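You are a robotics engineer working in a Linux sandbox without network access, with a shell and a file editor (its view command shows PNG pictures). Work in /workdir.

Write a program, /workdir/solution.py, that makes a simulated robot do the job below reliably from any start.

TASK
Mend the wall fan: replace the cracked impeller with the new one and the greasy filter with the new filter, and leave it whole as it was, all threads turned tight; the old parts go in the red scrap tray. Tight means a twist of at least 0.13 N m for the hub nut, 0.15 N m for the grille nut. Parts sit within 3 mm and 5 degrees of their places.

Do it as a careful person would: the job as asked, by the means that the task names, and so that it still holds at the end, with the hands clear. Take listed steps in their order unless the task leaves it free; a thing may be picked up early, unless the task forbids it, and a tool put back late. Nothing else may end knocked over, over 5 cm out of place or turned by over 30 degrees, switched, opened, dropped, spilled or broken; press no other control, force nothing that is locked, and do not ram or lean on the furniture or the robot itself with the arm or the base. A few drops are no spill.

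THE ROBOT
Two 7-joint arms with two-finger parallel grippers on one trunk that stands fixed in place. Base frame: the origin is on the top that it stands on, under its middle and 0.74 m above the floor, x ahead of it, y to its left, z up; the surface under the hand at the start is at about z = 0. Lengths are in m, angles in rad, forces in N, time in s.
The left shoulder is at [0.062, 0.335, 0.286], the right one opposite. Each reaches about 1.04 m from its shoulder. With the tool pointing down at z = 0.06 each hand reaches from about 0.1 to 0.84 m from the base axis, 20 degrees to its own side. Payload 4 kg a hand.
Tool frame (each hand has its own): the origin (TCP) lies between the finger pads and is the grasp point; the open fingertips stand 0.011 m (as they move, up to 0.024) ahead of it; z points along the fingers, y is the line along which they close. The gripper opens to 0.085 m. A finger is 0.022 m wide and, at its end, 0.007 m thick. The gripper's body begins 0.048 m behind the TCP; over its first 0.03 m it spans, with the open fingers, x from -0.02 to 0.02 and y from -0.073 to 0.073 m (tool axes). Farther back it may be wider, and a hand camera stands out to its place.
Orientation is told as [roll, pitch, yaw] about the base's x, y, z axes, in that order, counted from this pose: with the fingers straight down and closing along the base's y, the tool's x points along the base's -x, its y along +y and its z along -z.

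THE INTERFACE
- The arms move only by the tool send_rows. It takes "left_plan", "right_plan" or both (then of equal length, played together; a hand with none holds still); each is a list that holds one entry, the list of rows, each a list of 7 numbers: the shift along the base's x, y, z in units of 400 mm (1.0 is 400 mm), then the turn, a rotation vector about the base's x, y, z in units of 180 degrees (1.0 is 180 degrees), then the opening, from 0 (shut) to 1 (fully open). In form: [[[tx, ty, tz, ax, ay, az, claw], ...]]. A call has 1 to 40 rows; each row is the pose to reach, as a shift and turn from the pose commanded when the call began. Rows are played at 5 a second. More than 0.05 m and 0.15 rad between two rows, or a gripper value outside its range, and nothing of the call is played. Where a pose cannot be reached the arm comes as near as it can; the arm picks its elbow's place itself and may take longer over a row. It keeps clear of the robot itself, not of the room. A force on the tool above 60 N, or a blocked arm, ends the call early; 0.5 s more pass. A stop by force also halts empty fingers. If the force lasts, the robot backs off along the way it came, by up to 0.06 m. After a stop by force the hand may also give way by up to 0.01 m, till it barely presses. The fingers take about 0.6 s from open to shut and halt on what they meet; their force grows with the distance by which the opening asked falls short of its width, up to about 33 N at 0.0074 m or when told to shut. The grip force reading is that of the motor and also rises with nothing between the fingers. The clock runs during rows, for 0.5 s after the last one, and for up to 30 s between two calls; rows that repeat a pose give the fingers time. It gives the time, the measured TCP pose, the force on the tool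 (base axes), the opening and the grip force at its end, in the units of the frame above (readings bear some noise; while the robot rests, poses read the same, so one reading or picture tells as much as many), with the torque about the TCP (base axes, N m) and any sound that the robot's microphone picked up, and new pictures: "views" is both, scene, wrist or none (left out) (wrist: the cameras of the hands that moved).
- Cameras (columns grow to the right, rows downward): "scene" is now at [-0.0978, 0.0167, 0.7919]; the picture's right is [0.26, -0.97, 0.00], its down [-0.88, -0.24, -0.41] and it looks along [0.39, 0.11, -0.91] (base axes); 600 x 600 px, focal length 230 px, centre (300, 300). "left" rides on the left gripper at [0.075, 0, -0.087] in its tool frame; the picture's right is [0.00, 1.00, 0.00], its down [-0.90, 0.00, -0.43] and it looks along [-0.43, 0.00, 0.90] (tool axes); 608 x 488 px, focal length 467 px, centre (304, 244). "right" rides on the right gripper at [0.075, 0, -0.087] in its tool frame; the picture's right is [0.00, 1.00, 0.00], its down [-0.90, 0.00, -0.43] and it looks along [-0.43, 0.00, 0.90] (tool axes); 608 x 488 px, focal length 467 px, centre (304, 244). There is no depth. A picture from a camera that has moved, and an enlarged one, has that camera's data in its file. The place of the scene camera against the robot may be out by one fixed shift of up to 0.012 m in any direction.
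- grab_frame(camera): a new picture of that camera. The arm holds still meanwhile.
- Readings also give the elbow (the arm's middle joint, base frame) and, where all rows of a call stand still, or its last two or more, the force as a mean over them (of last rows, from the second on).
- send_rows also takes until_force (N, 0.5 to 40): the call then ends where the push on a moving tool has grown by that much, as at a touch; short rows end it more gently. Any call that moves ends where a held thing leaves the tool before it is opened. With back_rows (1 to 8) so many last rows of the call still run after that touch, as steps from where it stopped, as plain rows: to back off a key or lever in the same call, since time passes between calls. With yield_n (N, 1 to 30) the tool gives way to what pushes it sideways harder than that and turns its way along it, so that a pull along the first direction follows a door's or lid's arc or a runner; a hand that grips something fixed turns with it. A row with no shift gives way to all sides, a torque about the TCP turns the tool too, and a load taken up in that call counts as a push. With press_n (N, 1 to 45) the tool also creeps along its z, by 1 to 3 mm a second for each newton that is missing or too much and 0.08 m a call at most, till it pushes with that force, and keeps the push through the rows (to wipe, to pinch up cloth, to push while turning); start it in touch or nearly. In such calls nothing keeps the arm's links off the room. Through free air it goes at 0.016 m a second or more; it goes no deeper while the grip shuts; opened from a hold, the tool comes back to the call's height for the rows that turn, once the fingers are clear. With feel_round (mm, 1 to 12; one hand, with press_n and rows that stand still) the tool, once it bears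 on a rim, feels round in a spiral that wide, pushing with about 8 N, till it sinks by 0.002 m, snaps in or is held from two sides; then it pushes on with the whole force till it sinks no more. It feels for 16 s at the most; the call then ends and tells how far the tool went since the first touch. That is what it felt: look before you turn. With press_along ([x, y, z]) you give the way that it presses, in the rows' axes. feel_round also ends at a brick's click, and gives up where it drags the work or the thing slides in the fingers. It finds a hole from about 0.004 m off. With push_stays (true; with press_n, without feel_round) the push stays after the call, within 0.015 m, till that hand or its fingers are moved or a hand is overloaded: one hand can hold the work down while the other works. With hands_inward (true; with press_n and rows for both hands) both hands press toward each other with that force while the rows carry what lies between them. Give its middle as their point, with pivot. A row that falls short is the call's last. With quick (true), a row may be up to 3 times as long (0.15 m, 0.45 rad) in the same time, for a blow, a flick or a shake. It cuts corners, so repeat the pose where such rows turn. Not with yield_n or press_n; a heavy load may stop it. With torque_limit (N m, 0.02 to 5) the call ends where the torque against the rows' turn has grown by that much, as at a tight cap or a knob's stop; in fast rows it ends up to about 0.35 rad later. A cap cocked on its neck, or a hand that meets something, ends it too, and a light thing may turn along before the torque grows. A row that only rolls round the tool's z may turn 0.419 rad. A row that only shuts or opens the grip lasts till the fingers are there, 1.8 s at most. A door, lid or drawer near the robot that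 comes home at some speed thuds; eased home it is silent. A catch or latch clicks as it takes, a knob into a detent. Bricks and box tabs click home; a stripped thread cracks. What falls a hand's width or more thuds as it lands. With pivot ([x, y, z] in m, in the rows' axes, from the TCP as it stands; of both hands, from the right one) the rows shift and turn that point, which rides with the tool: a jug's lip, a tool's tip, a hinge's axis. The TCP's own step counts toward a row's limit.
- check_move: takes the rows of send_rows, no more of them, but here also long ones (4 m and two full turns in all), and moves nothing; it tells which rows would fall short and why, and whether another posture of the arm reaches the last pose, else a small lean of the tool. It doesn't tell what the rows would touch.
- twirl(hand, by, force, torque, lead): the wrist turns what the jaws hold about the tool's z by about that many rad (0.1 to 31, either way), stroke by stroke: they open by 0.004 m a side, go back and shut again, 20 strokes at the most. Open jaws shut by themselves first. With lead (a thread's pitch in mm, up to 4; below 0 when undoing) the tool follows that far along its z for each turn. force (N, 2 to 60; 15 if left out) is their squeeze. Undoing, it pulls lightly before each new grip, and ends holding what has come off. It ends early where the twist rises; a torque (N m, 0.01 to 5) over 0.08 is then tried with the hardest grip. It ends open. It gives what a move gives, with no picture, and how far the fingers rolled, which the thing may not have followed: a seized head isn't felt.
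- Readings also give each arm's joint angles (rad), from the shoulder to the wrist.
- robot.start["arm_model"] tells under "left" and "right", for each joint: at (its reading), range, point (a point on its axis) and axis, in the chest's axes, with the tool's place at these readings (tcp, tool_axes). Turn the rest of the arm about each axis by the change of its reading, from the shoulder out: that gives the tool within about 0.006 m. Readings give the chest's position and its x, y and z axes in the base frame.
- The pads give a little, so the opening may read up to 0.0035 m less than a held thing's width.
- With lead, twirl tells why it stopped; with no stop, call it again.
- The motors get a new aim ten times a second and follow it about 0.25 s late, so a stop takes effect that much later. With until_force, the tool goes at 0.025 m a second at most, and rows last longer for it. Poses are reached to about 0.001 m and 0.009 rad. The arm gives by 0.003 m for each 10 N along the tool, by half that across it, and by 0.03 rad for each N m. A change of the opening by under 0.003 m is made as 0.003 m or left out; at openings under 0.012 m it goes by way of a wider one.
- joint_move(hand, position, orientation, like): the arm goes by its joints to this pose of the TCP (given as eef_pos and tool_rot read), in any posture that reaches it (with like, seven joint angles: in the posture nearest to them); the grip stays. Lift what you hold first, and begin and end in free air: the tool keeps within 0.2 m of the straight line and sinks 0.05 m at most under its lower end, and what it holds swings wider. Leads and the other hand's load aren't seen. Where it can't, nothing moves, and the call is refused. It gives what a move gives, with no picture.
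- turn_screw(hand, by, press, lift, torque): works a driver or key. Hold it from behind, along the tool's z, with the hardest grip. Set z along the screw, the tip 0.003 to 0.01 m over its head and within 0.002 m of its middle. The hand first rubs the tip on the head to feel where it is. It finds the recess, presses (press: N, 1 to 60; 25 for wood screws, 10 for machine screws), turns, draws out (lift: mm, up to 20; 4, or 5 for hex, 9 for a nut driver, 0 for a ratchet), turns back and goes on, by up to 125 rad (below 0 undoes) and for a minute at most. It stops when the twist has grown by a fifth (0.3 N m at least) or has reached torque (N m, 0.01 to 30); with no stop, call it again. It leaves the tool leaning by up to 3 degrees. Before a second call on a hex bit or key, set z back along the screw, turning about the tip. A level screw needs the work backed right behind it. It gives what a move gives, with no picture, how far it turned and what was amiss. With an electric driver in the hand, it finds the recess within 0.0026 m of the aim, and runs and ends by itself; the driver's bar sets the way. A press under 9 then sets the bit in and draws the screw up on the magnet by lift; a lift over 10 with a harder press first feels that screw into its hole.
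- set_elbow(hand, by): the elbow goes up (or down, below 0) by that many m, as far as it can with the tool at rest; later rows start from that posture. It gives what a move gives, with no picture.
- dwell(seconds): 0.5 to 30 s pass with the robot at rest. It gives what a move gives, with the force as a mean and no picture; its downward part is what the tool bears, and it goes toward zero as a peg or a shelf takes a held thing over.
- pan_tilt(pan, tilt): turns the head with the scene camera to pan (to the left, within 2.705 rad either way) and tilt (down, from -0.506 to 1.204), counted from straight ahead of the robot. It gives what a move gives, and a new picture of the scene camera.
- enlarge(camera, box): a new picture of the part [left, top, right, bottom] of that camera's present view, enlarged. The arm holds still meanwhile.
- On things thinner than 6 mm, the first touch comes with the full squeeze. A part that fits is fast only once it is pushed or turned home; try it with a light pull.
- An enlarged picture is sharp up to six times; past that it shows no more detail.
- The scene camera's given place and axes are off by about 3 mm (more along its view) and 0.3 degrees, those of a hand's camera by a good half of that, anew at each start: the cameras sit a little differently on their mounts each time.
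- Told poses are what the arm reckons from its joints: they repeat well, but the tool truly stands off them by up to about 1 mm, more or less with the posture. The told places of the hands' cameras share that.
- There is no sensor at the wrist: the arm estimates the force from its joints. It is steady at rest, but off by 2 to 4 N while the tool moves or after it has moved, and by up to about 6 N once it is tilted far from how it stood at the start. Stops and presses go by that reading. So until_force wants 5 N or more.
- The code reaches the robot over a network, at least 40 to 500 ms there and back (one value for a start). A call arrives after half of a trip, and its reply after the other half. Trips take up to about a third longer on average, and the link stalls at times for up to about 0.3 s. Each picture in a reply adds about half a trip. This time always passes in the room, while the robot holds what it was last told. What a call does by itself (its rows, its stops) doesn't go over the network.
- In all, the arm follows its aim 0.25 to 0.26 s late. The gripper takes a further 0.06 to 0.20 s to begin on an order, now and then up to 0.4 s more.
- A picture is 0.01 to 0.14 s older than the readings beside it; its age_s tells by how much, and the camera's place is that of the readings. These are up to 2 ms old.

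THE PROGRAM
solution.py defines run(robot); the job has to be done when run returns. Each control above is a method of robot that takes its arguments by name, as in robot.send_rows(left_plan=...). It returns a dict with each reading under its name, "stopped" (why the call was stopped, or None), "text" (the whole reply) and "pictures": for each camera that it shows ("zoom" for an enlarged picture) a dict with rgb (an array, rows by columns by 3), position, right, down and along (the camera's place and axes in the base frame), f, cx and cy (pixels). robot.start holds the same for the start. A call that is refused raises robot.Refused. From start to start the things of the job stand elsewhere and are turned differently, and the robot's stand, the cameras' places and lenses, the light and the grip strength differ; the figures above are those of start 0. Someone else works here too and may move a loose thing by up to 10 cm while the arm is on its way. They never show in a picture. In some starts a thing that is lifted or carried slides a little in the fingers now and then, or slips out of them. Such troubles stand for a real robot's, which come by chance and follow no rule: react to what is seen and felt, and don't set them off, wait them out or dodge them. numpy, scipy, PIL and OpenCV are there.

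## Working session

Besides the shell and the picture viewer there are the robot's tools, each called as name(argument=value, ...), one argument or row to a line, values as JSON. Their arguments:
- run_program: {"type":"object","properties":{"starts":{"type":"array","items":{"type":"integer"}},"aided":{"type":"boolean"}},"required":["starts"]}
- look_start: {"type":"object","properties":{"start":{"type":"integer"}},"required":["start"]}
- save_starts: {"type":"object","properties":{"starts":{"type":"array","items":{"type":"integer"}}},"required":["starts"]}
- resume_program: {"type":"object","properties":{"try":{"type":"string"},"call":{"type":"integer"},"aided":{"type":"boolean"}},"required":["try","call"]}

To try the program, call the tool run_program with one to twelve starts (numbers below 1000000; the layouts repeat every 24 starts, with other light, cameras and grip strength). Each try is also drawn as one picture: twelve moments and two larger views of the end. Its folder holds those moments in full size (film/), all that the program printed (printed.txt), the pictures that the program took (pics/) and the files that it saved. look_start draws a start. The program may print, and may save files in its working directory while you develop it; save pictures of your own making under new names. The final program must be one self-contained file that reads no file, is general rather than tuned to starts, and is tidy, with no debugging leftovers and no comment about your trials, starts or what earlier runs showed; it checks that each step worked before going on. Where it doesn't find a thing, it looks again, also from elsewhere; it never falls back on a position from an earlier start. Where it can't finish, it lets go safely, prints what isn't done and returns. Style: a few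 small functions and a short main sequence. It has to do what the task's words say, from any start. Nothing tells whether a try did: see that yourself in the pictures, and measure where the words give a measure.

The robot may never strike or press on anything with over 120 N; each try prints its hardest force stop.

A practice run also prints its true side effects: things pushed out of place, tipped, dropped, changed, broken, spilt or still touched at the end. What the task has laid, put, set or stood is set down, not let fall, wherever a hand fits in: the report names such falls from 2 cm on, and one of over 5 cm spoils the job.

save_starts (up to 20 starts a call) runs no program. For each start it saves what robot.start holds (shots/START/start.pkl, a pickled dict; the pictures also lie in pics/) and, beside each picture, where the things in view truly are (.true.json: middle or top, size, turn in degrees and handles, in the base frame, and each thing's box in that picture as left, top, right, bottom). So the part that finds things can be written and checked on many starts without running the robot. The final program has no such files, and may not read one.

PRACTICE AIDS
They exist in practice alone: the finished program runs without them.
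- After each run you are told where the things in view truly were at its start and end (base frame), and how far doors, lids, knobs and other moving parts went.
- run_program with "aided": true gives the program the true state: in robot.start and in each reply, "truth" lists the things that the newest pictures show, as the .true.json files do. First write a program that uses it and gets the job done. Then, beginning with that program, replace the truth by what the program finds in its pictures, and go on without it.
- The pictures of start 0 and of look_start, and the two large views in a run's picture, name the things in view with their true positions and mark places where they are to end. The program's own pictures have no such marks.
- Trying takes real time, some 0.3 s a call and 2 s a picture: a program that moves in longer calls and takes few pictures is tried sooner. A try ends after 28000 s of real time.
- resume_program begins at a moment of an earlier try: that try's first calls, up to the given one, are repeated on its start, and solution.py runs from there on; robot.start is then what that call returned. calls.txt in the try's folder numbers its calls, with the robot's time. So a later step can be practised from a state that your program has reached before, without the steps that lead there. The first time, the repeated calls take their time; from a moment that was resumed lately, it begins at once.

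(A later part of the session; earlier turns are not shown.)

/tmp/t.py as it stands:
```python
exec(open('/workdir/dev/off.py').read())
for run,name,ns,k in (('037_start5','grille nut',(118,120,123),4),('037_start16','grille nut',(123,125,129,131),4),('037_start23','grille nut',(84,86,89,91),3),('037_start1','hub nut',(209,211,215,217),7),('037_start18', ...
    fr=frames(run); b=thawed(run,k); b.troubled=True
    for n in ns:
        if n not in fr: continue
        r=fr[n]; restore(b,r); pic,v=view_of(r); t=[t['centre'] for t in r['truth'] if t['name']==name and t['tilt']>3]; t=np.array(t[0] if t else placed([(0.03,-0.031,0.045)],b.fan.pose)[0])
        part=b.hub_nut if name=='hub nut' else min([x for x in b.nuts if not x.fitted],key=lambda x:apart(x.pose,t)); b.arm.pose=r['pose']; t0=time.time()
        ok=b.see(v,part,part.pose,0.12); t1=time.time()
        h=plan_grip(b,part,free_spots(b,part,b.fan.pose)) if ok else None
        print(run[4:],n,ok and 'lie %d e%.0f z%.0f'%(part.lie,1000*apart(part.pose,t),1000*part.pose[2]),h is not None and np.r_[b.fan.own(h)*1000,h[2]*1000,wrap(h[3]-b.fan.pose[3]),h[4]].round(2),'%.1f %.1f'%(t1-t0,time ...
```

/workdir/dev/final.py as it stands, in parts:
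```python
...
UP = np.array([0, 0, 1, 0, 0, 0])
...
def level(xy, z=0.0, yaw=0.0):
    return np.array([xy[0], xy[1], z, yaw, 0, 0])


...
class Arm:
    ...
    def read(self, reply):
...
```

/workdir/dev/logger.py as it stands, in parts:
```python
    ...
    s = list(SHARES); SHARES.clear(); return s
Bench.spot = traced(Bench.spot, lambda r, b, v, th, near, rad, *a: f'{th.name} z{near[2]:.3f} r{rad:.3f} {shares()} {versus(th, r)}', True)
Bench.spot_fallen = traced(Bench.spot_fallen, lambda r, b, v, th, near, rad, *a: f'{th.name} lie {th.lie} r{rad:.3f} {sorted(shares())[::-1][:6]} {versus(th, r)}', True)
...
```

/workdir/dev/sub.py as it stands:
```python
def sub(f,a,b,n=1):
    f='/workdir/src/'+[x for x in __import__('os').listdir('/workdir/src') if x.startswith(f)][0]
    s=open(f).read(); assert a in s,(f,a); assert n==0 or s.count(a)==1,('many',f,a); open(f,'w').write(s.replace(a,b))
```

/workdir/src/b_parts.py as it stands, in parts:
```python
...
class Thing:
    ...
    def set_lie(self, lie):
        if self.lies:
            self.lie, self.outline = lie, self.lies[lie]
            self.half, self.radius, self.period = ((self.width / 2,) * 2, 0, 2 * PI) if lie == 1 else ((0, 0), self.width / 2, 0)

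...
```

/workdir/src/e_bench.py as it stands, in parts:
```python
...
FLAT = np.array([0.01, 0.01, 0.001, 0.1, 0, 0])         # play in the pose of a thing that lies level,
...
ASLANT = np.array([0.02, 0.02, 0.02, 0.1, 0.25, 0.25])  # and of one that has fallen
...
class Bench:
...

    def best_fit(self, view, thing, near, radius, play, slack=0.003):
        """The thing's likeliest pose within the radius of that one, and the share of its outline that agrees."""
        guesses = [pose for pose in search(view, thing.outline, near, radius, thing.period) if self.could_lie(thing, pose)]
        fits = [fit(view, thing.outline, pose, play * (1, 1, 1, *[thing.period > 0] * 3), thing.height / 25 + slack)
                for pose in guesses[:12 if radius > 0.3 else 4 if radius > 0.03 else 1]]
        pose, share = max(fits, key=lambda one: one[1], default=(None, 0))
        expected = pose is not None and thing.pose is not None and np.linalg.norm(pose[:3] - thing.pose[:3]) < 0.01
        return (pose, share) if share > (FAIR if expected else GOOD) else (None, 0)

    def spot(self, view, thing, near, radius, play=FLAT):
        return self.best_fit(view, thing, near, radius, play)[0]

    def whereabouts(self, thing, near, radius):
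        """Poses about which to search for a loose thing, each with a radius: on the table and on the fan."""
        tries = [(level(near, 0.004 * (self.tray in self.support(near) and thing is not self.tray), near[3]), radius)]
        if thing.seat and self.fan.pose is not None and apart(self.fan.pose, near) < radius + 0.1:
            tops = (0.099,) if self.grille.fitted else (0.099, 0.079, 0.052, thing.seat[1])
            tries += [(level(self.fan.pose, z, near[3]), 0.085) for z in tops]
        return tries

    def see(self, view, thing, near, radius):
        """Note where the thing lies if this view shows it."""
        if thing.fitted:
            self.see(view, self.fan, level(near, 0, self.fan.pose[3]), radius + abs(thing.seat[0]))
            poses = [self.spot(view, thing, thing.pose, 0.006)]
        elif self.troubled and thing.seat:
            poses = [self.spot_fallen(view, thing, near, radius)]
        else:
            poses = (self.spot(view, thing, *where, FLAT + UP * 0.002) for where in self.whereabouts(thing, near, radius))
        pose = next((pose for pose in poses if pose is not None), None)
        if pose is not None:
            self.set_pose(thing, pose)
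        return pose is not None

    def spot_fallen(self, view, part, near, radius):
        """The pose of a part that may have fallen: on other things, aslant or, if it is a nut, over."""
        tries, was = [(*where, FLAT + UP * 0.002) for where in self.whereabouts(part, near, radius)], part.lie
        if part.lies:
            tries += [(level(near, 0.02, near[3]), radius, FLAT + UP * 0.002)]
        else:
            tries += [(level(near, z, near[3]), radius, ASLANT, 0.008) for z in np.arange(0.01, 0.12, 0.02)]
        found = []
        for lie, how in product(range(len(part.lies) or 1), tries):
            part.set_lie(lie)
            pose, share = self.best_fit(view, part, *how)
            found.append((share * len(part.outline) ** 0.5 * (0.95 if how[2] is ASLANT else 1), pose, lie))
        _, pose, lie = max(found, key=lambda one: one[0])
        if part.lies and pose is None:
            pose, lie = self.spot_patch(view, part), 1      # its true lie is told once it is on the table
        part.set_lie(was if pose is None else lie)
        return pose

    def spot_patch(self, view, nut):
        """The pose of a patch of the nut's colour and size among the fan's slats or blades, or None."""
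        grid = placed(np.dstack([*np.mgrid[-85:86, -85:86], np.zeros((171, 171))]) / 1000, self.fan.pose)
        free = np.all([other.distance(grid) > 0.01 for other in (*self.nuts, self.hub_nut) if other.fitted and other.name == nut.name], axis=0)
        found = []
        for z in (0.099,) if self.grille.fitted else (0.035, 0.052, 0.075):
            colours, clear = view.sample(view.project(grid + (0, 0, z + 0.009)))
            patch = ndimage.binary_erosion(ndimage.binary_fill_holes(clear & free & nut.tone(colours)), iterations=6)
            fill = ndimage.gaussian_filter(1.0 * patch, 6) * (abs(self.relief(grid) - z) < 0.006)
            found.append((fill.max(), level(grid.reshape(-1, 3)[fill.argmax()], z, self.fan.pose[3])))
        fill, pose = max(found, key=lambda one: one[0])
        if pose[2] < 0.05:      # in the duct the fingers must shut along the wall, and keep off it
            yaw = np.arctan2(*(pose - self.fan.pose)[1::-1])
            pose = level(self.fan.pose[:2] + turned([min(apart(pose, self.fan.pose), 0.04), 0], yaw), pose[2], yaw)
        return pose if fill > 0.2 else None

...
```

```bash
cd /workdir; awk '/forced slip/{f=1} f' runs/051*/log.txt | grep "spot_fallen\|SLIP\|PRINT\|lower\|take_hold\|tip_over\|set_down" | cut -c1-175 | sed -n 2,40p
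```

```text
[ 201  788.0]     < spot_fallen hub nut lie 1 r0.120 [0.36, 0.36, 0.32, 0.32, 0.31, 0.3] (274.6 525.0 35.0 | 1.778 0.000 0.000) ERR (0.6 -3.0 -1.0) yaw 145.9 tilt 138 2.2s
[ 201  788.0] SLIP hub nut from (-0.1 -0.5 125.4) to ('(43.0 2.1 45.0)', 138) found (274.6 525.0 35.0 | 1.778 0.000 0.000)
[ 203  799.1]       < spot_fallen hub nut lie 1 r0.120 [0.71, 0.7, 0.45, 0.45, 0.44, 0.34] (309.0 401.9 79.5 | 0.172 0.000 0.000) ERR (35.0 -126.1 43.5) yaw 53.8 tilt 138 2.2s
[ 203  799.1] PRINT Trouble: there is no way to grip the hub nut
[ 206  804.8]     < spot_fallen hub nut lie 1 r0.120 [0.47, 0.4, 0.35, 0.34, 0.33, 0.33] (273.7 523.9 35.0 | 1.806 0.000 0.000) ERR (-0.3 -4.1 -1.0) yaw 147.5 tilt 138 2.3s
[ 208  813.2]       < spot_fallen hub nut lie 1 r0.120 [0.73, 0.7, 0.45, 0.42, 0.35, 0.34] (309.5 401.4 79.0 | 0.189 0.000 0.000) ERR (35.5 -126.6 43.0) yaw 54.8 tilt 138 2.3s
[ 208  813.2] PRINT Trouble: there is no way to grip the hub nut
[ 211  819.0]     < spot_fallen hub nut lie 1 r0.120 [0.45, 0.41, 0.35, 0.34, 0.31, 0.3] (273.7 523.9 35.0 | 1.806 0.000 0.000) ERR (-0.3 -4.1 -1.0) yaw 147.5 tilt 138 2.5s
[ 213  827.9]       < spot_fallen hub nut lie 1 r0.120 [0.45, 0.41, 0.38, 0.33, 0.31, 0.31] (273.7 523.9 35.0 | 1.806 0.000 0.000) ERR (-0.3 -4.1 -1.0) yaw 147.5 tilt 138 2.4s
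[ 216  840.9]     < lower goal (275.0 518.7 45.9 | -1.336 0.080 0.000) height -0.0 0.0s
[ 216  840.9]   > take_hold  hub nut
[ 219  848.0] > set_down  
[ 224  857.5]   < lower goal (439.3 335.3 7.4 | -2.352 0.080 -0.004) height 6.3 0.0s
[ 227  860.2]     < spot_fallen hub nut lie 2 r0.120 [0.99, 0.99, 0.42, 0.39, 0.37, 0.36] (447.7 331.8 -0.0 | 0.798 0.000 0.000) ERR (-0.3 -1.2 -0.0) yaw 0.0 tilt 180 2.3s
[ 231  868.6]         < spot_fallen hub nut lie 2 r0.120 [1.0, 0.96, 0.53, 0.47, 0.43, 0.42] (447.8 332.0 0.1 | 0.798 0.000 0.000) ERR (-0.2 -1.0 0.1) yaw 0.0 tilt 180 1.6s
[ 234  878.0]       < lower goal (447.8 332.0 6.6 | -2.516 0.000 0.000) height 0.4 0.0s
[ 235  878.0]     > take_hold  hub nut
[ 238  881.1]   > set_down  
[ 243  892.1]     < lower goal (279.3 -84.7 6.5 | -3.595 -0.004 -0.004) height 1.0 0.0s
[ 246  895.0]       < spot_fallen hub nut lie 2 r0.120 [1.0, 0.94, 0.41, 0.25, 0.12, 0.07] (279.1 -84.9 0.1 | -0.277 0.000 0.000) ERR (-0.9 -0.9 0.1) yaw -0.0 tilt 180 1.4s
[ 246  895.0]   > tip_over  hub nut
[ 249  901.7]         < spot_fallen hub nut lie 2 r0.120 [1.0, 1.0, 0.42, 0.14, 0.0, 0.0] (278.8 -85.1 0.1 | -0.277 0.000 0.000) ERR (-1.2 -1.1 0.1) yaw -0.0 tilt 180 1.2s
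[ 252  910.0]       < lower goal (278.8 -85.1 13.8 | -2.790 1.050 0.000) height 0.4 0.0s
[ 253  910.0]     > take_hold  hub nut
[ 258  918.6]     < lower goal (279.4 -84.9 11.4 | -2.784 -0.521 0.000) height 2.5 0.0s
[ 266  930.6]       < spot_fallen hub nut lie 1 r0.120 [1.0, 0.41, 0.41, 0.29, 0.28, 0.26] (274.0 -93.7 -0.2 | -2.788 0.000 0.000) ERR (-3.0 -1.7 -4.2) yaw -90.7 tilt 90 1.5s
[ 266  930.6]   > tip_over  hub nut
[ 269  939.1]         < spot_fallen hub nut lie 1 r0.120 [1.0, 0.41, 0.27, 0.0, 0.0, 0.0] (274.0 -94.2 -0.1 | -2.797 0.000 0.000) ERR (-3.0 -2.2 -4.1) yaw -91.2 tilt 90 1.2s
[ 272  948.0]       < lower goal (274.0 -94.2 13.8 | -2.797 1.050 0.000) height 0.3 0.0s
[ 273  948.0]     > take_hold  hub nut
[ 278  956.5]     < lower goal (274.6 -94.3 11.4 | -2.801 -0.521 0.000) height 1.5 0.0s
[ 286  968.4]       < spot_fallen hub nut lie 0 r0.120 [1.0, 0.67, 0.43, 0.36, 0.29, 0.25] (273.8 -95.4 -0.7 | -2.807 0.000 0.000) ERR (-0.2 -0.4 -0.7) yaw 0.0 tilt 0 1.3s
[ 286  968.4] PRINT The fan is mended.
```

```bash
cd /workdir; python3 - <<'E'
import sys; sys.path.insert(0,'dev')
from sub import sub
s=open('src/e_bench.py').read()
a,b=s.index("    def spot_fallen"),s.index("    def spot_patch")
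s=s[:a]+'''    def spot_fallen(self, view, part, near, radius):
        """The pose of a part that may have fallen: on other things, aslant or, if it is a nut, over."""
        tries, was, found = [(0, *where) for where in self.whereabouts(part, near, radius)], part.lie, []
        if part.lies:
            tries += [(lie, level(near, z, near[3]), radius) for lie, z in product(range(3), (0.002, 0.02))]
        else:
            tries += [(0, level(near, z, near[3]), radius, ASLANT, 0.008) for z in np.arange(0.01, 0.12, 0.02)]
        for lie, *how in tries:
            part.set_lie(lie)
            pose, share = self.best_fit(view, part, *how)
            if pose is not None:
                found.append((share * len(part.outline) ** 0.5 * (0.95 if pose[4:].any() else 1), pose, lie))
        _, pose, lie = max(found, key=lambda one: one[0], default=(0, None, 1))
        if pose is None and part.lies:
            pose = self.spot_patch(view, part)      # its true lie is told once it is on the table
        part.set_lie(was if pose is None else lie)
        return pose

'''+s[b:]
open('src/e_bench.py','w').write(s)
sub('e',"def best_fit(self, view, thing, near, radius, play, slack=0.003):","def best_fit(self, view, thing, near, radius, play=FLAT + UP * 0.002, slack=0.003):")
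sub('e',"(self.spot(view, thing, *where, FLAT + UP * 0.002) for where","(self.best_fit(view, thing, *where)[0] for where")
E
sed -i 's/^Bench.spot = traced/Bench.see = traced(Bench.see, lambda r, b, v, th, near, rad: f"{th.name} {r} r{rad:.2f} {sorted(shares())[::-1][:4]} {versus(th, th.pose) if r else None}", True)\nBench.spot = traced/' dev/logger.py
dev/build.sh final; python3 /tmp/t.py | cut -c1-70 | awk 'NR%3==0'; cat dev/mock.py | head -50; (time python3 dev/mock.py 0 6 15 22) 2>&1 | tail -12
```

```text
start5 123 lie 1 e3 z99 [-13.    35.   105.5    1.57   0.  ] 1.2 1.4
start16 129 lie 1 e4 z99 [-32.  -48.  105.5   0.    0. ] 1.3 1.0
start23 86 lie 1 e3 z99 [ -8.   -24.32 106.36   1.57  -0.08] 1.0 1.1
start1 209 lie 1 e10 z75 [-71.     9.    84.5    1.57   0.  ] 1.5 3.0
start1 217 lie 0 e0 z100 [-73.17  -0.65 106.33   0.79   0.  ] 1.5 0.1
start18 206 lie 1 e5 z35 [ 24.12 -24.92  45.88   2.34   0.08] 1.7 2.1
"""Kinematic mock: perception is replaced by truth, contact by ideal heights."""
import sys,pickle,json,time,os
os.makedirs('/tmp/mock',exist_ok=True); 
src=open('/workdir/dev/final.py').read(); exec(src)
def truth(s):
    T={}
    for f in ('scene','left','right'):
        for t in json.load(open(f'/workdir/shots/{s}/pics/000_{f}.true.json'))['things']:
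            if 'centre' in t: T[t['name']]=t
    return T
class Refused(Exception): pass
class Mock:
    Refused=Refused
    def __init__(m,s):
        m.start=pickle.load(open(f'/workdir/shots/{s}/start.pkl','rb')); m.s=s; m.T=truth(s); m.n=0; m.t=0; m.rep=dict(m.start); m.trace=[]
        m.yaw={}
    def send_rows(m,**kw):
        side='left' if 'left_plan' in kw else 'right'; rows=np.array(kw[side+'_plan'][0]); arm=B.arm if side=='left' else B.other_arm
        assert 1<=len(rows)<=40 and (rows[:,6]>=0).all() and (rows[:,6]<=1).all(), rows
        p0=placed(TCP,arm.pose)[0]; R0=attitude(arm.pose); lp,lR,yaw=p0,R0,arm.pose[3]
        for r in rows:
            p=p0+r[:3]*0.4; R=Rotation.from_rotvec(r[3:6]*PI)*R0; d=(lR.inv()*R).as_rotvec()
            if np.linalg.norm(p-lp)>0.05 or np.linalg.norm(d)>(0.419 if np.linalg.norm(d[:2])<0.01 else 0.15): raise AssertionError(('row too long',p-lp,d))
            e=R.as_euler('ZYX'); yaw+=wrap(e[0]-yaw); lp,lR=p,R
            pose=np.r_[p,yaw,e[1:]]; pose[:3]=placed(np.negative(TCP),pose)[0]
            if side=='left':
                sp=np.linalg.norm(arm.wrist(pose)); rel=yaw-arm.heading(pose)
                if not(0.2435<sp<0.735 and -6.0<rel<-0.3) and B.table is not None: print('  UNREACHABLE',round(sp,3),round(rel,2),np.round(pose,3))
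                m.trace.append(pose)
            if 'until_force' in kw and B.held and kw['until_force']<10:
                h=carried(B.hold[0],B.hold[1],pose); floor=(B.held.seat[1]+B.held.travel if B.held.seat and B.fan.holds(h) else 0.004 if B.tray.holds(h) else 0)
                if h[2]<floor-0.0005: stop='touch'; break
            stop=None
        m.n+=1; m.t+=len(rows)*0.2+0.8
        w=rows[-1,6]*0.085
        if side=='left':
            near=[t for t in B.things if t.pinch and t.pose is not None and (t is B.held or np.linalg.norm(t.pose[:3]+[0,0,t.pinch]-pose[:3])<0.016)]
            if near: w=max(w,min(near,key=lambda t:(t is not B.held,abs(t.pose[2]+t.pinch-pose[2]))).width-0.001)
        rep={**m.rep,'stopped':stop,side+'_eef_pos':list(p),side+'_tool_rot':list(e[::-1]),side+'_width':w,'text':''}
        q=list(rep[side+'_joint angles']); q[2]=0; q[6]=(yaw-arm.heading(pose)+PI)*(1 if side=='right' else -1); rep[side+'_joint angles']=q
        rep[side+'_elbow']=[0,0.46,0.68] if side=='left' else rep['right_elbow']
        m.rep=rep; return rep
    def joint_move(m,hand,position,orientation,like):
        m.n+=1; m.t+=2.5; q=list(m.rep['left_joint angles']); q[6]=like[6]
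        m.rep={**m.rep,'stopped':None,'left_eef_pos':position,'left_tool_rot':orientation,'left_joint angles':q}; return m.rep
    def twirl(m,**kw):
        m.n+=1; m.t+=15
        return {**m.rep,"stopped":"still held" if kw["by"]<0 else "torque","fingers rolled":0.1}
    def grab_frame(m,camera):
        m.n+=1; m.t+=0.3
  File "<string>", line 1219, in survey
  File "<string>", line 929, in find
  File "<string>", line 667, in see
  File "<string>", line 667, in <genexpr>
  File "<string>", line 666, in <genexpr>
  File "<string>", line 640, in best_fit
  File "<string>", line 334, in search
AttributeError: 'V' object has no attribute 'pixel_size'

real	0m8.152s
user	0m8.205s
sys	0m0.100s
```

```bash
cd /workdir; sed -n 50,90p dev/mock.py
```

```text
        m.n+=1; m.t+=0.3
        p=f'/workdir/runs/017_start{m.s}/log.pkl'
        pic=pickle.load(open(p,'rb'))[0]['pics']['scene'] if camera=='scene' and os.path.exists(p) else m.start['pictures'][camera]
        return {'pictures':{camera:pic}}
NAMES={'fan':'fan housing','grille':'fan grille','scrap tray':'red scrap tray'}
def spot(b,view,thing,near,radius,play=None):
    if thing.pose is not None: return thing.pose.copy()
    t=R.T.get(NAMES.get(thing.name,thing.name))
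    if t is None: print('no truth',thing.name); return None
    return level(t['centre'],0,np.radians(t['yaw']+90*(thing.name=='leaflet')))
Bench.spot=spot
Bench.look=lambda b:(setattr(R,'n',R.n+1),type('V',(),{'hide':lambda *a:None})())[1]
measure_hold=lambda *a:None
find_mount=lambda v,o,p:(np.zeros(6)+1e-9,p[0])
_init=Bench.__init__
def init(b,r):
    global B; B=b; _init(b,r)
Bench.__init__=init
_p=persist
def persist(b,step,*parts):
    n,t,c=R.n,R.t,time.time(); r=_p(b,step,*parts)
    if V: print(f'   {step.__name__} {[p.name for p in parts]} calls {R.n-n} t {R.t-t:.0f} cpu {time.time()-c:.1f}',[np.round(p.pose,3) for p in parts] or np.round(b.fan.pose,3))
    return r
V='-v' in sys.argv
for s in [int(a) for a in sys.argv[1:] if a!='-v']:
    R=Mock(s); t0=time.time(); print('start',s,end=' ',flush=True); run(R); print('   calls',R.n,'t',round(R.t),'cpu',round(time.time()-t0),'moved',B.home is not None and np.round(B.home,2))
    if os.environ.get('DRAW'):
        im=np.full((520,520,3),255,np.uint8); P=lambda xy:np.round(np.c_[260-(xy[:,1]-0.2)*330,400-xy[:,0]*330]).astype('i4')
        for t in [B.table]+B.things+B.fixtures:
            if t is None or t.pose is None or t.name=='wall': continue
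            c=np.vstack([ring(t.radius+1e-4)+o for o in box(*t.half)]); c=cv2.convexHull(P(placed(np.c_[c,np.zeros(len(c))],t.pose)))
            cv2.polylines(im,[c],True,{'scrap tray':(0,0,255),'fan':(0,120,0),'table':(0,150,200),'leaflet':(200,0,200)}.get(t.name,(0,0,0)),1)
        if B.table is not None:
            g=table_grid(B,0.02,[0]); 
            for q,r in zip(P(g),B.room_at(B.hub_nut,g)): cv2.circle(im,tuple(map(int,q)),1,(0,200,0) if r>0.02 else (200,200,200) if r>-1 else (0,0,255),-1)
        if R.trace and os.environ['DRAW']=='2': cv2.polylines(im,[P(np.array(R.trace))],False,(255,150,0),1)
        cv2.putText(im,str(s),(10,30),0,1,(0,0,0)); IMS=globals().get('IMS',[])+[im]
if os.environ.get('DRAW'):
    while len(IMS)%3: IMS.append(IMS[0]*0)
    cv2.imwrite('/tmp/a.png',np.vstack([np.hstack(IMS[i:i+3]) for i in range(0,len(IMS),3)]))
```

```bash
cd /workdir; sed -i 's/^Bench.spot=spot/Bench.best_fit=lambda *a:(spot(*a),1)/' dev/mock.py; (python3 dev/mock.py $(seq 0 11) > /tmp/m1.txt 2>&1 &  python3 dev/mock.py $(seq 12 23) > /tmp/m2.txt 2>&1; wait); cat /tmp/m1.txt /tmp/m2.txt | tr '\n' ' ' | sed 's/start /\n/g' | cut -c1-150
```

```text
0 The fan is mended.    calls 296 t 632 cpu 9 moved [ 0.14  0.17  0.   -1.57  0.    0.  ] 
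1 The fan is mended.    calls 295 t 627 cpu 9 moved [ 0.11  0.16  0.   -1.62  0.    0.  ] 
2 The fan is mended.    calls 292 t 618 cpu 10 moved [ 0.29  0.48  0.   -2.2   0.    0.  ] 
3 The fan is mended.    calls 294 t 631 cpu 9 moved [ 0.14  0.16  0.   -1.68  0.    0.  ] 
4 The fan is mended.    calls 296 t 623 cpu 9 moved [ 0.13  0.15  0.   -1.71  0.    0.  ] 
5 The fan is mended.    calls 306 t 640 cpu 16 moved [ 0.29  0.34  0.   -2.84  0.    0.  ] 
6 The fan is mended.    calls 293 t 628 cpu 10 moved [ 0.26  0.21  0.   -2.97  0.    0.  ] 
7 The fan is mended.    calls 292 t 619 cpu 14 moved [ 0.3   0.22  0.   -2.48  0.    0.  ] 
8 The fan is mended.    calls 294 t 630 cpu 9 moved [ 0.27  0.28  0.   -1.13  0.    0.  ] 
9 The fan is mended.    calls 301 t 657 cpu 9 moved [ 0.27  0.26  0.   -1.24  0.    0.  ] 
10 The fan is mended.    calls 307 t 642 cpu 14 moved [ 0.29  0.32  0.   -1.99  0.    0.  ] 
11 The fan is mended.    calls 278 t 608 cpu 11 moved False 
12 The fan is mended.    calls 303 t 625 cpu 13 moved [ 0.28  0.36  0.   -2.08  0.    0.  ] 
13 The fan is mended.    calls 289 t 614 cpu 10 moved [ 0.25  0.4   0.   -2.3   0.    0.  ] 
14 The fan is mended.    calls 301 t 621 cpu 19 moved [ 0.25  0.41  0.   -2.04  0.    0.  ] 
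15 Trouble: there is no way to grip the new filter Traceback (most recent call last):   File "/workdir/dev/mock.py", line 75, in <module>     R=Mock(s
```

```bash
cd /workdir && ls && ls src dev keep && wc -l src/* && tail -30 /tmp/m2.txt
```

```text
dev
keep
pics
runs
shots
solution.py
src
start0
dev:
build.sh
camcheck.py
e1.py
e10.py
e11.py
e12.py
e13.py
e14.py
e2.py
e3.py
e4.py
e5.py
e6.py
e7.py
e8.py
e9.py
ev.py
final.py
heights.py
jumps.py
lib0.py
lib1.py
logger.py
mock.py
mont.py
moved.py
off.py
plan_view.py
reach.py
rect.py
resume.py
seq.py
show.sh
slides.py
slip.py
slips.py
sub.py
t2.py
t3.py
t4.py
t_hold.py
t_rank.py
t_scene.py
t_survey.py
tip.py
topdown.py

keep:
src2
v1.py
v2.py

src:
a_head.py
b_parts.py
c_see.py
d_arm.py
e_bench.py
f_plan.py
g_handle.py
h_steps.py
   64 src/a_head.py
  161 src/b_parts.py
  169 src/c_see.py
  140 src/d_arm.py
  204 src/e_bench.py
  135 src/f_plan.py
  226 src/g_handle.py
  269 src/h_steps.py
 1368 total
start 12 The fan is mended.
   calls 303 t 625 cpu 13 moved [ 0.28  0.36  0.   -2.08  0.    0.  ]
start 13 The fan is mended.
   calls 289 t 614 cpu 10 moved [ 0.25  0.4   0.   -2.3   0.    0.  ]
start 14 The fan is mended.
   calls 301 t 621 cpu 19 moved [ 0.25  0.41  0.   -2.04  0.    0.  ]
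start 15 Trouble: there is no way to grip the new filter
Traceback (most recent call last):
  File "/workdir/dev/mock.py", line 75, in <module>
    R=Mock(s); t0=time.time(); print('start',s,end=' ',flush=True); run(R); print('   calls',R.n,'t',round(R.t),'cpu',round(time.time()-t0),'moved',B.home is not None and np.round(B.home,2))
                                                                    ~~~^^^
  File "<string>", line 1365, in run
  File "/workdir/dev/mock.py", line 70, in persist
    n,t,c=R.n,R.t,time.time(); r=_p(b,step,*parts)
                                 ~~^^^^^^^^^^^^^^^
  File "<string>", line 1338, in persist
  File "<string>", line 1304, in put_on
  File "<string>", line 1292, in fetch
  File "<string>", line 989, in pick
  File "<string>", line 929, in find
  File "<string>", line 664, in see
  File "<string>", line 681, in spot_fallen
  File "/workdir/dev/mock.py", line 60, in <lambda>
    Bench.best_fit=lambda *a:(spot(*a),1)
                              ~~~~^^^^
TypeError: spot() takes from 5 to 6 positional arguments but 7 were given
```

```bash
cd /workdir && cat src/a_head.py src/b_parts.py src/c_see.py
```

```text
"""Mend the wall fan: take it apart, scrap the old filter and impeller, fit the new ones, close it again.

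The left arm does the work while the right one is held up out of its way. Every part is found by fitting its
outline to the pictures, and every step is checked and, if need be, done again. Lengths are in m, angles in rad.
A pose is [x, y, z, yaw, pitch, roll]: of a thing's foot, or of the point where a hand's pads pinch.
"""
from contextlib import suppress
from copy import copy
from dataclasses import dataclass
from itertools import islice, product

import cv2
import numpy as np
from scipy import ndimage, optimize
from scipy.spatial.transform import Rotation

PI = np.pi
UP = np.array([0, 0, 1, 0, 0, 0])
YAW = np.array([0, 0, 0, 1, 0, 0])


class Trouble(Exception):
    """A step did not go as it should."""


def wrap(angle, period=2 * PI):
    return (angle + period / 2) % period - period / 2


def turned(xy, angle):
    """The points xy turned by the angle about the vertical."""
    x, y = np.moveaxis(np.asarray(xy, float), -1, 0)
    return np.stack([x * np.cos(angle) - y * np.sin(angle), x * np.sin(angle) + y * np.cos(angle)], -1)


def attitude(pose):
    return Rotation.from_euler('ZYX', pose[..., 3:6])


def placed(points, pose):
    """Points that ride with a pose (or with each of many poses), in the base frame."""
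    return np.asarray(points, float) @ attitude(pose).as_matrix().swapaxes(-1, -2) + pose[..., None, :3]


def carried(pose, before, after):
    """Where a pose ends up if it is fixed to another that goes from `before` to `after`."""
    turn = attitude(after) * attitude(before).inv()
    angles = (turn * attitude(pose)).as_euler('ZYX')
    yaw = pose[3] + after[3] - before[3]
    return np.r_[after[:3] + turn.apply(pose[:3] - before[:3]), yaw + wrap(angles[0] - yaw), angles[1:]]


def level(xy, z=0.0, yaw=0.0):
    return np.array([xy[0], xy[1], z, yaw, 0, 0])


def levelled(pose):
    return level(pose, *pose[2:4])


def apart(a, b):
    """The distance between two places as seen from above."""
    return np.linalg.norm(a[..., :2] - b[..., :2], axis=-1)


# ---------------------------------------------------------------- the things and what they look like

# Weights of red, green and blue under which a thing stands out from what lies beside it.
LIGHT, PALE, BLUE, RED, OLIVE, WOOD = np.array(
    [[.33, .33, .33], [-.6, 0, 1], [-.4, 0, .4], [.6, -.8, 0], [-1.1, 2, -.9], [-.3, 1, -.7]])
STUDS = 0.074


def edges(corners, colour, top, bottom=None, step=0.005):
    """Samples [x, y, top, bottom, outward normal, colour] along a line that has that colour on its left.

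    Where its side faces the camera, an edge is seen at the height `bottom`, else at `top`.
    """
    corners, rows = np.c_[corners, np.broadcast_to(top, len(corners))], []
    for a, b in zip(corners, corners[1:]):
        count = int(np.ceil(apart(a, b) / step))
        for x, y, z in a + (b - a) * (np.arange(count)[:, None] + 0.5) / count:
            rows.append([x, y, z, z if bottom is None else bottom, *turned((b - a)[:2] / apart(a, b), -PI / 2), *colour])
    return np.array(rows)


def box(half_x, half_y, y=0.0):
    return np.array([(1, -1), (1, 1), (-1, 1), (-1, -1), (1, -1)]) * (half_x, half_y) + (0, y)


def ring(radius):
    return turned([radius * 1.005, 0], np.linspace(0, 2 * PI, 33))


def grille_outline(top):
    slots = [(side * (a + b) / 2, (b - a) / 2) for a, b in ((.0195, .0255), (.0325, .0395), (.0465, .0535), (.0605, .066))
             for side in (-1, 1)]
    sides = [edges(box(0.064, half, y), -LIGHT, top, step=0.008) for y, half in slots]
    ends = [edges([(x, y - x / 40), (x, y + x / 40)], -LIGHT, top, step=0.001) for y, _ in slots for x in (-0.064, 0.064)]
    return np.vstack([edges(box(0.085, 0.085), PALE, top, 0), *sides, *ends])


def filter_outline(colour):
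    pads = np.vstack([edges(box(0.055, 0.026, y), colour, 0.006) for y in (-0.029, 0.029)])
    return pads[np.linalg.norm(pads[:, :2], axis=1) > 0.028]


def impeller_outline(colour, with_bore):
    blade = np.array([(.0226, -.0084, .0055), (.0458, -.0155, .0028), (.0508, -.0126, .0037), (.0529, -.0008, .0079),
                      (.0511, .0098, .0115), (.0464, .0127, .0119), (.0231, .0077, .0100)])
    blades = [edges(turned(blade[:, :2], k * 2 * PI / 7), colour, blade[:, 2]) for k in range(7)]
    return np.vstack(blades + [edges(ring(0.0043)[::2], -LIGHT, 0.0245)] * with_bore)


def side_outline(profile, colour):
    """Of a nut with these radii at these heights that lies on its side, its top toward x."""
    half = np.array([(z - 0.0114, -radius) for radius, z in profile])
    rows = edges(np.vstack([half, half[::-1] * (1, -1), half[:1]]), colour, 0, step=0.002)
    radii = np.interp(rows[:, 0], half[:, 0], -half[:, 1])
    rows[:, 2:4] = radii.max() + np.outer(np.sqrt(np.maximum(radii ** 2 - rows[:, 1] ** 2, 0.05 * radii ** 2)), (1, -1))
    return rows


CLOSED_FAN = grille_outline(0.099)
OPEN_FAN = np.vstack([edges(box(0.085, 0.085), PALE, 0.079, 0), edges(box(0.064, 0.064), -LIGHT, 0.079)])


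@dataclass(eq=False)
class Thing:
    """Something on the table. Its footprint is a box with these half sizes, widened all round by the radius."""
    name: str
    half: tuple
    radius: float
    height: float
    outline: np.ndarray = None
    period: float = PI          # turned by this it looks the same; 0 if it is round
    pinch: float = 0.0          # how far over its foot the pads hold it
    width: float = 0.0          # how wide it is there
    seat: tuple = None          # its place in the fan: how far along the line of the studs, and how high
    pitch: float = 0.0          # of its thread
    travel: float = 0.0         # how far it goes down its thread
    ramp: float = 1e-6          # how far behind its front it reaches its height
    lies: tuple = ()            # a nut's outlines when it stands, lies on its side and lies upside down
    lie: int = 0                # which of these it does
    tone: callable = None       # tells which pixels of the fan have a nut's colour
    fitted: bool = False
    pose: np.ndarray = None

    def set_lie(self, lie):
        if self.lies:
            self.lie, self.outline = lie, self.lies[lie]
            self.half, self.radius, self.period = ((self.width / 2,) * 2, 0, 2 * PI) if lie == 1 else ((0, 0), self.width / 2, 0)

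    def pinch_at(self, lean):
        """How high a leaning hand holds it, so that the lower corner of the fingertips stays clear."""
        return self.pinch + 0.011 * abs(np.sin(lean)) - 0.0045 * (1 - np.cos(lean))

    def own(self, xy):
        return turned(xy[..., :2] - self.pose[:2], -self.pose[3])

    def distance(self, xy):
        return np.linalg.norm(np.maximum(abs(self.own(xy)) - self.half, 0), axis=-1) - self.radius

    def holds(self, xy, margin=0.0):
        return (abs(self.own(xy)) <= np.array(self.half) - margin).all(-1)

    def top_at(self, xy, margin):
        share = np.clip((self.own(xy)[..., 0] + self.half[0] + self.radius + margin) / self.ramp, 0, 1)
        return np.where(self.distance(xy) < margin, self.pose[2] + self.height * share, -np.inf)

    def footprint(self, z=0.0, margin=0.0):
        """Own points all over its footprint."""
        if self.radius:
            xy = np.vstack([ring(self.radius + margin)[::3], (0, 0)])
        else:
            xy = np.stack(np.meshgrid(*[np.linspace(-h - margin, h + margin, 5) for h in self.half]), -1).reshape(-1, 2)
        return np.c_[xy, np.full(len(xy), z)]

    def hull(self, pose, margin):
        """Points that enclose it when it is at this pose."""
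        front = self.footprint(0, margin)
        back = front[front[:, 0] + self.half[0] + self.radius + 2 * margin > self.ramp] + (0, 0, self.height)
        return placed(np.vstack([front, back]), pose)


def dark(rgb):
    return rgb.mean(-1) < 0.62 * np.percentile(rgb.mean(-1), 75)


def orange(rgb):
    red, green, blue = np.moveaxis(rgb, -1, 0)
    return (red > 1.17 * green) & (abs((green - blue) - 0.34 * (red - blue)) < 0.16 * (red - blue))


def make_filter(name, colour, fitted):
    return Thing(name, (0.062, 0.062), 0, 0.021, filter_outline(colour), PI, 0.012, 0.012, (0, 0.072), fitted=fitted)


def make_impeller(name, colour, fitted):
    return Thing(name, (0, 0), 0.053, 0.024, impeller_outline(colour, not fitted), 2 * PI / 7, 0.018, 0.040, (0, 0.028), fitted=fitted)


def make_grille_nut(x):
    colour = -0.7 * LIGHT
    bore = edges(ring(0.0037)[::2], colour, 0.016)
    lies = (np.vstack([edges(ring(0.0132), colour, 0.016, 0.006), bore]),
            side_outline([(0.0085, 0), (0.0085, 0.004), (0.0132, 0.006), (0.0132, 0.016)], colour),
            np.vstack([edges(ring(0.0132), colour, 0.010, 0), bore]))
    return Thing('grille nut', (0, 0), 0.0135, 0.016, lies[0], 0, 0.0065, 0.027, (x, 0.099), 0.001, 0.0061,
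                 lies=lies, tone=dark, fitted=True)


def make_hub_nut():
    lies = (edges(ring(0.0128), RED, 0.0145, 0),
            side_outline([(0.0131, -0.0002), (0.0131, 0.0137), (0.0092, 0.0165), (0.004, 0.0182)], RED),
            np.vstack([edges(ring(0.0131), RED, 0.018, 0.005), edges(ring(0.0044)[::2], -LIGHT, 0.018)]))
    return Thing('hub nut', (0, 0), 0.013, 0.018, lies[0], 0, 0.0065, 0.026, (0, 0.052), 0.00125, 0.0068,
                 lies=lies, tone=orange, fitted=True)


def make_leaflet():
    corners = [(0.051, 0.21), (-0.0965, 0.21), (-0.0965, -0.21), (0.051, -0.21), (0.051, 0.21)]
    outline = edges(corners, PALE, [0.265, 0, 0, 0.265, 0.265], step=0.008)
    return Thing('leaflet', (0.0965, 0.21), 0, 0.265, outline, 2 * PI, ramp=0.147)


# ---------------------------------------------------------------- seeing

class View:
    """A picture and its camera; `mount` corrects the camera's told place and axes, in the camera's own axes."""

    def __init__(self, picture, mount=np.zeros(6)):
        image = cv2.GaussianBlur(picture['rgb'].astype(np.float32), (0, 0), 0.7)
        self.image = image / np.percentile(image.mean(2), 75)
        self.clear = np.pad(np.ones(np.array(image.shape[:2]) - 4, np.uint8), 2)
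        self.told = np.array(picture['position']), np.array([picture[k] for k in ('right', 'down', 'along')]).T
        self.focal, self.centre = picture['f'], np.array([picture['cx'], picture['cy']]) - 0.5
        self.remount(mount)

    def remount(self, mount):
        self.eye = self.told[0] + self.told[1] @ mount[:3]
        self.axes = self.told[1] @ Rotation.from_rotvec(mount[3:]).as_matrix()

    def moved(self, before, after):
        """This view, with its camera fixed to a pose that goes from `before` to `after`."""
        view, turn = copy(self), attitude(after) * attitude(before).inv()
        view.eye, view.axes = after[:3] + turn.apply(self.eye - before[:3]), turn.as_matrix() @ self.axes
        return view

    def project(self, points):
        seen = (points - self.eye) @ self.axes
        return self.centre + self.focal * seen[..., :2] / np.maximum(seen[..., 2:], 1e-3)

    def sample(self, pixels):
        """The colours at these pixels, and whether each shows the scene."""
        pixels = np.clip(pixels, -9, 9999).astype(np.float32)
        return cv2.remap(self.image, pixels, None, cv2.INTER_LINEAR), cv2.remap(self.clear, pixels, None, cv2.INTER_NEAREST) > 0

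    def hide(self, points, hidden=True):
        cv2.fillConvexPoly(self.clear, cv2.convexHull(self.project(points).round().astype(np.int32)), int(not hidden))

    def pixel_size(self, point):
        return np.linalg.norm(point - self.eye) / self.focal

    def slopes(self, corner, count, cell, z, colour):
        """A map of the level z, seen from above, of how this colour falls along x and y; long vectors are sharp edges."""
        grid = np.stack(np.meshgrid(*[c + cell * np.arange(count) for c in corner], [z], indexing='ij'), -1)[:, :, 0]
        image, clear = self.sample(self.project(grid))
        fall = -np.dstack(np.gradient(cv2.GaussianBlur(image @ np.float32(colour), (0, 0), 1.0)))
        return fall / (np.linalg.norm(fall, axis=2, keepdims=True) + 0.025) * cv2.erode(np.uint8(clear), np.ones((7, 7)))[..., None]


def seen_points(outline, pose, view):
    """The outline's own points, each at the height at which this view shows it."""
    eye = attitude(pose).inv().apply(view.eye - pose[:3])[:2]
    facing = ((eye - outline[:, :2]) * outline[:, 4:6]).sum(1) > 0
    return np.c_[outline[:, :2], np.where(facing, outline[:, 3], outline[:, 2])]


def sharpened(weights, steps):
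    """Large weights bring out the grain; where a step in colour is of the right kind, lean them toward that step."""
    lean = 0.13 * (weights ** 2).sum(1) * np.clip((steps * weights).sum(1) / 0.03, 0, 1)
    return weights + steps * (lean / (np.linalg.norm(steps, axis=1) + 0.1))[:, None]


def match(view, outline, pose, span):
    """Look across each edge sample for the picture's edge: own points, pixels found, normals, strength, in view."""
    own = seen_points(outline, pose, view)
    pixels = view.project(placed(own, pose))
    along = view.project(placed(own + 0.001 * np.c_[turned(outline[:, 4:6], PI / 2), np.zeros(len(own))], pose)) - pixels
    normals = turned(along, PI / 2) / np.maximum(np.linalg.norm(along, axis=1, keepdims=True), 1e-9)
    offsets = np.arange(-np.ceil(span) - 1.5, np.ceil(span) + 1.6, 0.5)
    lines = [view.sample((pixels + side * turned(normals, PI / 2))[:, None] + offsets[:, None] * normals[:, None]) for side in (-1, 0, 1)]
    colours, clear = np.mean([colours for colours, _ in lines], axis=0), lines[1][1]
    colours /= 0.15 + 0.85 * colours.mean(2).max(1)[:, None, None]
    profile = np.einsum('nkc,nc->nk', colours, sharpened(outline[:, 6:9], colours[:, offsets < 0].mean(1) - colours[:, offsets > 0].mean(1)))
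    fall, rows = profile[:, :-4] - profile[:, 4:], np.arange(len(own))
    best = fall[:, 1:-1].argmax(1) + 1
    before, peak, after = fall[rows, best - 1], fall[rows, best], fall[rows, best + 1]
    shift = offsets[best + 2] + 0.25 * (before - after) / np.minimum(before - 2 * peak + after, -1e-9)
    found = clear.all(1) & (peak > 0.035) & (peak >= before) & (peak >= after)
    return own, pixels + shift[:, None] * normals, normals, found * np.minimum(peak / 0.09, 1), clear.all(1)


def misses(view, matched, pose):
    """By how many pixels the outline at this pose misses each edge that was found."""
    own, pixels, normals, strength, _ = matched
    return ((view.project(placed(own, pose)) - pixels) * normals).sum(1)[strength > 0]


def fit(view, outline, pose, play, slack=0.003):
    """Refine a pose, each number within about its play; give it with the share of the outline that agrees."""
    start, pose, play = np.array(pose, float), np.array(pose, float), np.array(play)
    for span in np.maximum(slack / view.pixel_size(pose[:3]) * np.array([1, 0.5, 0.25]), 2):
        matched = match(view, outline, pose, span)
        if matched[3].sum() < 10:
            return pose, 0.0

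        def errors(x):
            miss = misses(view, matched, start + x * play)
            return np.r_[np.sign(miss) * np.sqrt(np.log1p((3 * miss / span) ** 2)) * span / 3, x]
        pose = start + play * optimize.least_squares(errors, (pose - start) / np.maximum(play, 1e-9), max_nfev=15).x
    matched = match(view, outline, pose, 3)
    close = abs(misses(view, matched, pose)) < max(1.2, 0.0006 / view.pixel_size(pose[:3]))
    return pose, matched[3][matched[3] > 0][close].sum() / max(matched[4].sum(), 0.35 * len(outline))


def search(view, outline, near, radius, period):
    """The poses within the radius of `near` at which the outline covers the picture's edges, the best first."""
    if near[4:].any():
        flat = levelled(near)
        return [carried(pose, flat, near) for pose in search(view.moved(near, flat), outline, flat, radius, period)]
    extent = np.linalg.norm(outline[:, :2], axis=1).max()
    cell = max(view.pixel_size(near[:3]), 0.001, extent / 45, radius / 300)
    yaws = near[3] + wrap(np.arange(0, period, 2.2 * cell / extent), period) if period else near[3:4]
    pad = int(1.3 * extent / cell) + 2
    size = 2 * (int(radius / cell) + pad) + 1
    corner = near[:2] - cell * (size // 2)
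    kinds, layers = np.c_[outline[:, 6:9], np.round(outline[:, 2] / 0.06)], []
    for kind in np.unique(kinds, axis=0):
        layer = outline[(kinds == kind).all(1)]
        height = near[2] + np.median(layer[:, 2])
        layers.append((layer, height, view.slopes(corner, size, cell, height, kind[:3]).astype(np.float32)))
    best = np.full((size - 2 * pad,) * 2, -np.inf)
    best_yaw = np.zeros_like(best)
    for yaw in yaws:
        pose, score = level(near, near[2], yaw), 0
        for layer, height, slopes in layers:
            rays = placed(seen_points(layer, pose, view), pose) - view.eye
            cells = np.round(((view.eye + rays * (height - view.eye[2]) / rays[:, 2:])[:, :2] - near[:2]) / cell).astype(int) + pad
            use = ((cells >= 0) & (cells <= 2 * pad)).all(1)
            stencil = np.zeros((2 * pad + 1, 2 * pad + 1, 2), np.float32)
            np.add.at(stencil, tuple(cells[use].T), turned(layer[use, 4:6], yaw))
            score = score + cv2.matchTemplate(slopes, stencil, cv2.TM_CCORR)
        best_yaw[score > best] = yaw
        best = np.maximum(best, score)
    peaks = np.argwhere((best == ndimage.maximum_filter(best, int(0.03 / cell) | 1)) & (best > 0.05 * len(outline)))
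    peaks = peaks[np.argsort(-best[tuple(peaks.T)])]
    return [level(corner + cell * (peak + pad), near[2], best_yaw[tuple(peak)]) for peak in peaks]


def find_mount(views, outline, poses):
    """The correction of a hand camera under which all its views put one thing at one place; also that place."""
    matches = [match(view, outline, pose, 3) for view, pose in zip(views, poses)]
    start, play = level(poses[0], 0, poses[0][3]), np.array([.01, .01, 0, .05, 0, 0, .0025, .0025, .004, .004, .004, .004])

    def errors(x):
        for view in views:
            view.remount((x * play)[6:])
        return np.concatenate([x] + [3 * misses(view, matched, start + (x * play)[:6]) / np.sqrt(matched[3].sum())
                                     for view, matched in zip(views, matches)])
    best = optimize.least_squares(errors, np.zeros(12), loss='soft_l1', f_scale=0.5).x * play
    return best[6:], start + best[:6]


def find_table(view, inside):
    """The table top: the rectangle round these points along whose sides the wood ends most clearly."""
    cell, count = 0.005, 440
    corner = inside.mean(0) - cell * count / 2
    slopes = view.slopes(corner, count, cell, 0.0, WOOD).reshape(-1, 2)
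    cells = (cell * (np.indices((count, count)).reshape(2, -1).T - count / 2))[np.linalg.norm(slopes, axis=1) > 0.3]
    slopes = slopes[np.linalg.norm(slopes, axis=1) > 0.3]
    found = []
    for yaw in np.arange(0, PI / 2, 0.01):
        sides = []
        for normal in turned([1, 0], yaw + np.arange(4) * PI / 2):
            line = np.bincount(np.clip(cells @ normal / cell, 0, count).astype(int), slopes @ normal, count + 1)
            line[:int(((inside - inside.mean(0)) @ normal).max() / cell)] = 0
            sides.append((line.max(), line.argmax() * cell))
        found.append((sum(score for score, _ in sides), yaw, np.array([reach for _, reach in sides])))
    _, yaw, reach = max(found, key=lambda one: one[0])
    middle = inside.mean(0) + turned((reach[:2] - reach[2:]) / 2, yaw)
    return Thing('table', tuple((reach[:2] + reach[2:]) / 2), 0, 0, pose=level(middle, 0, yaw))
```

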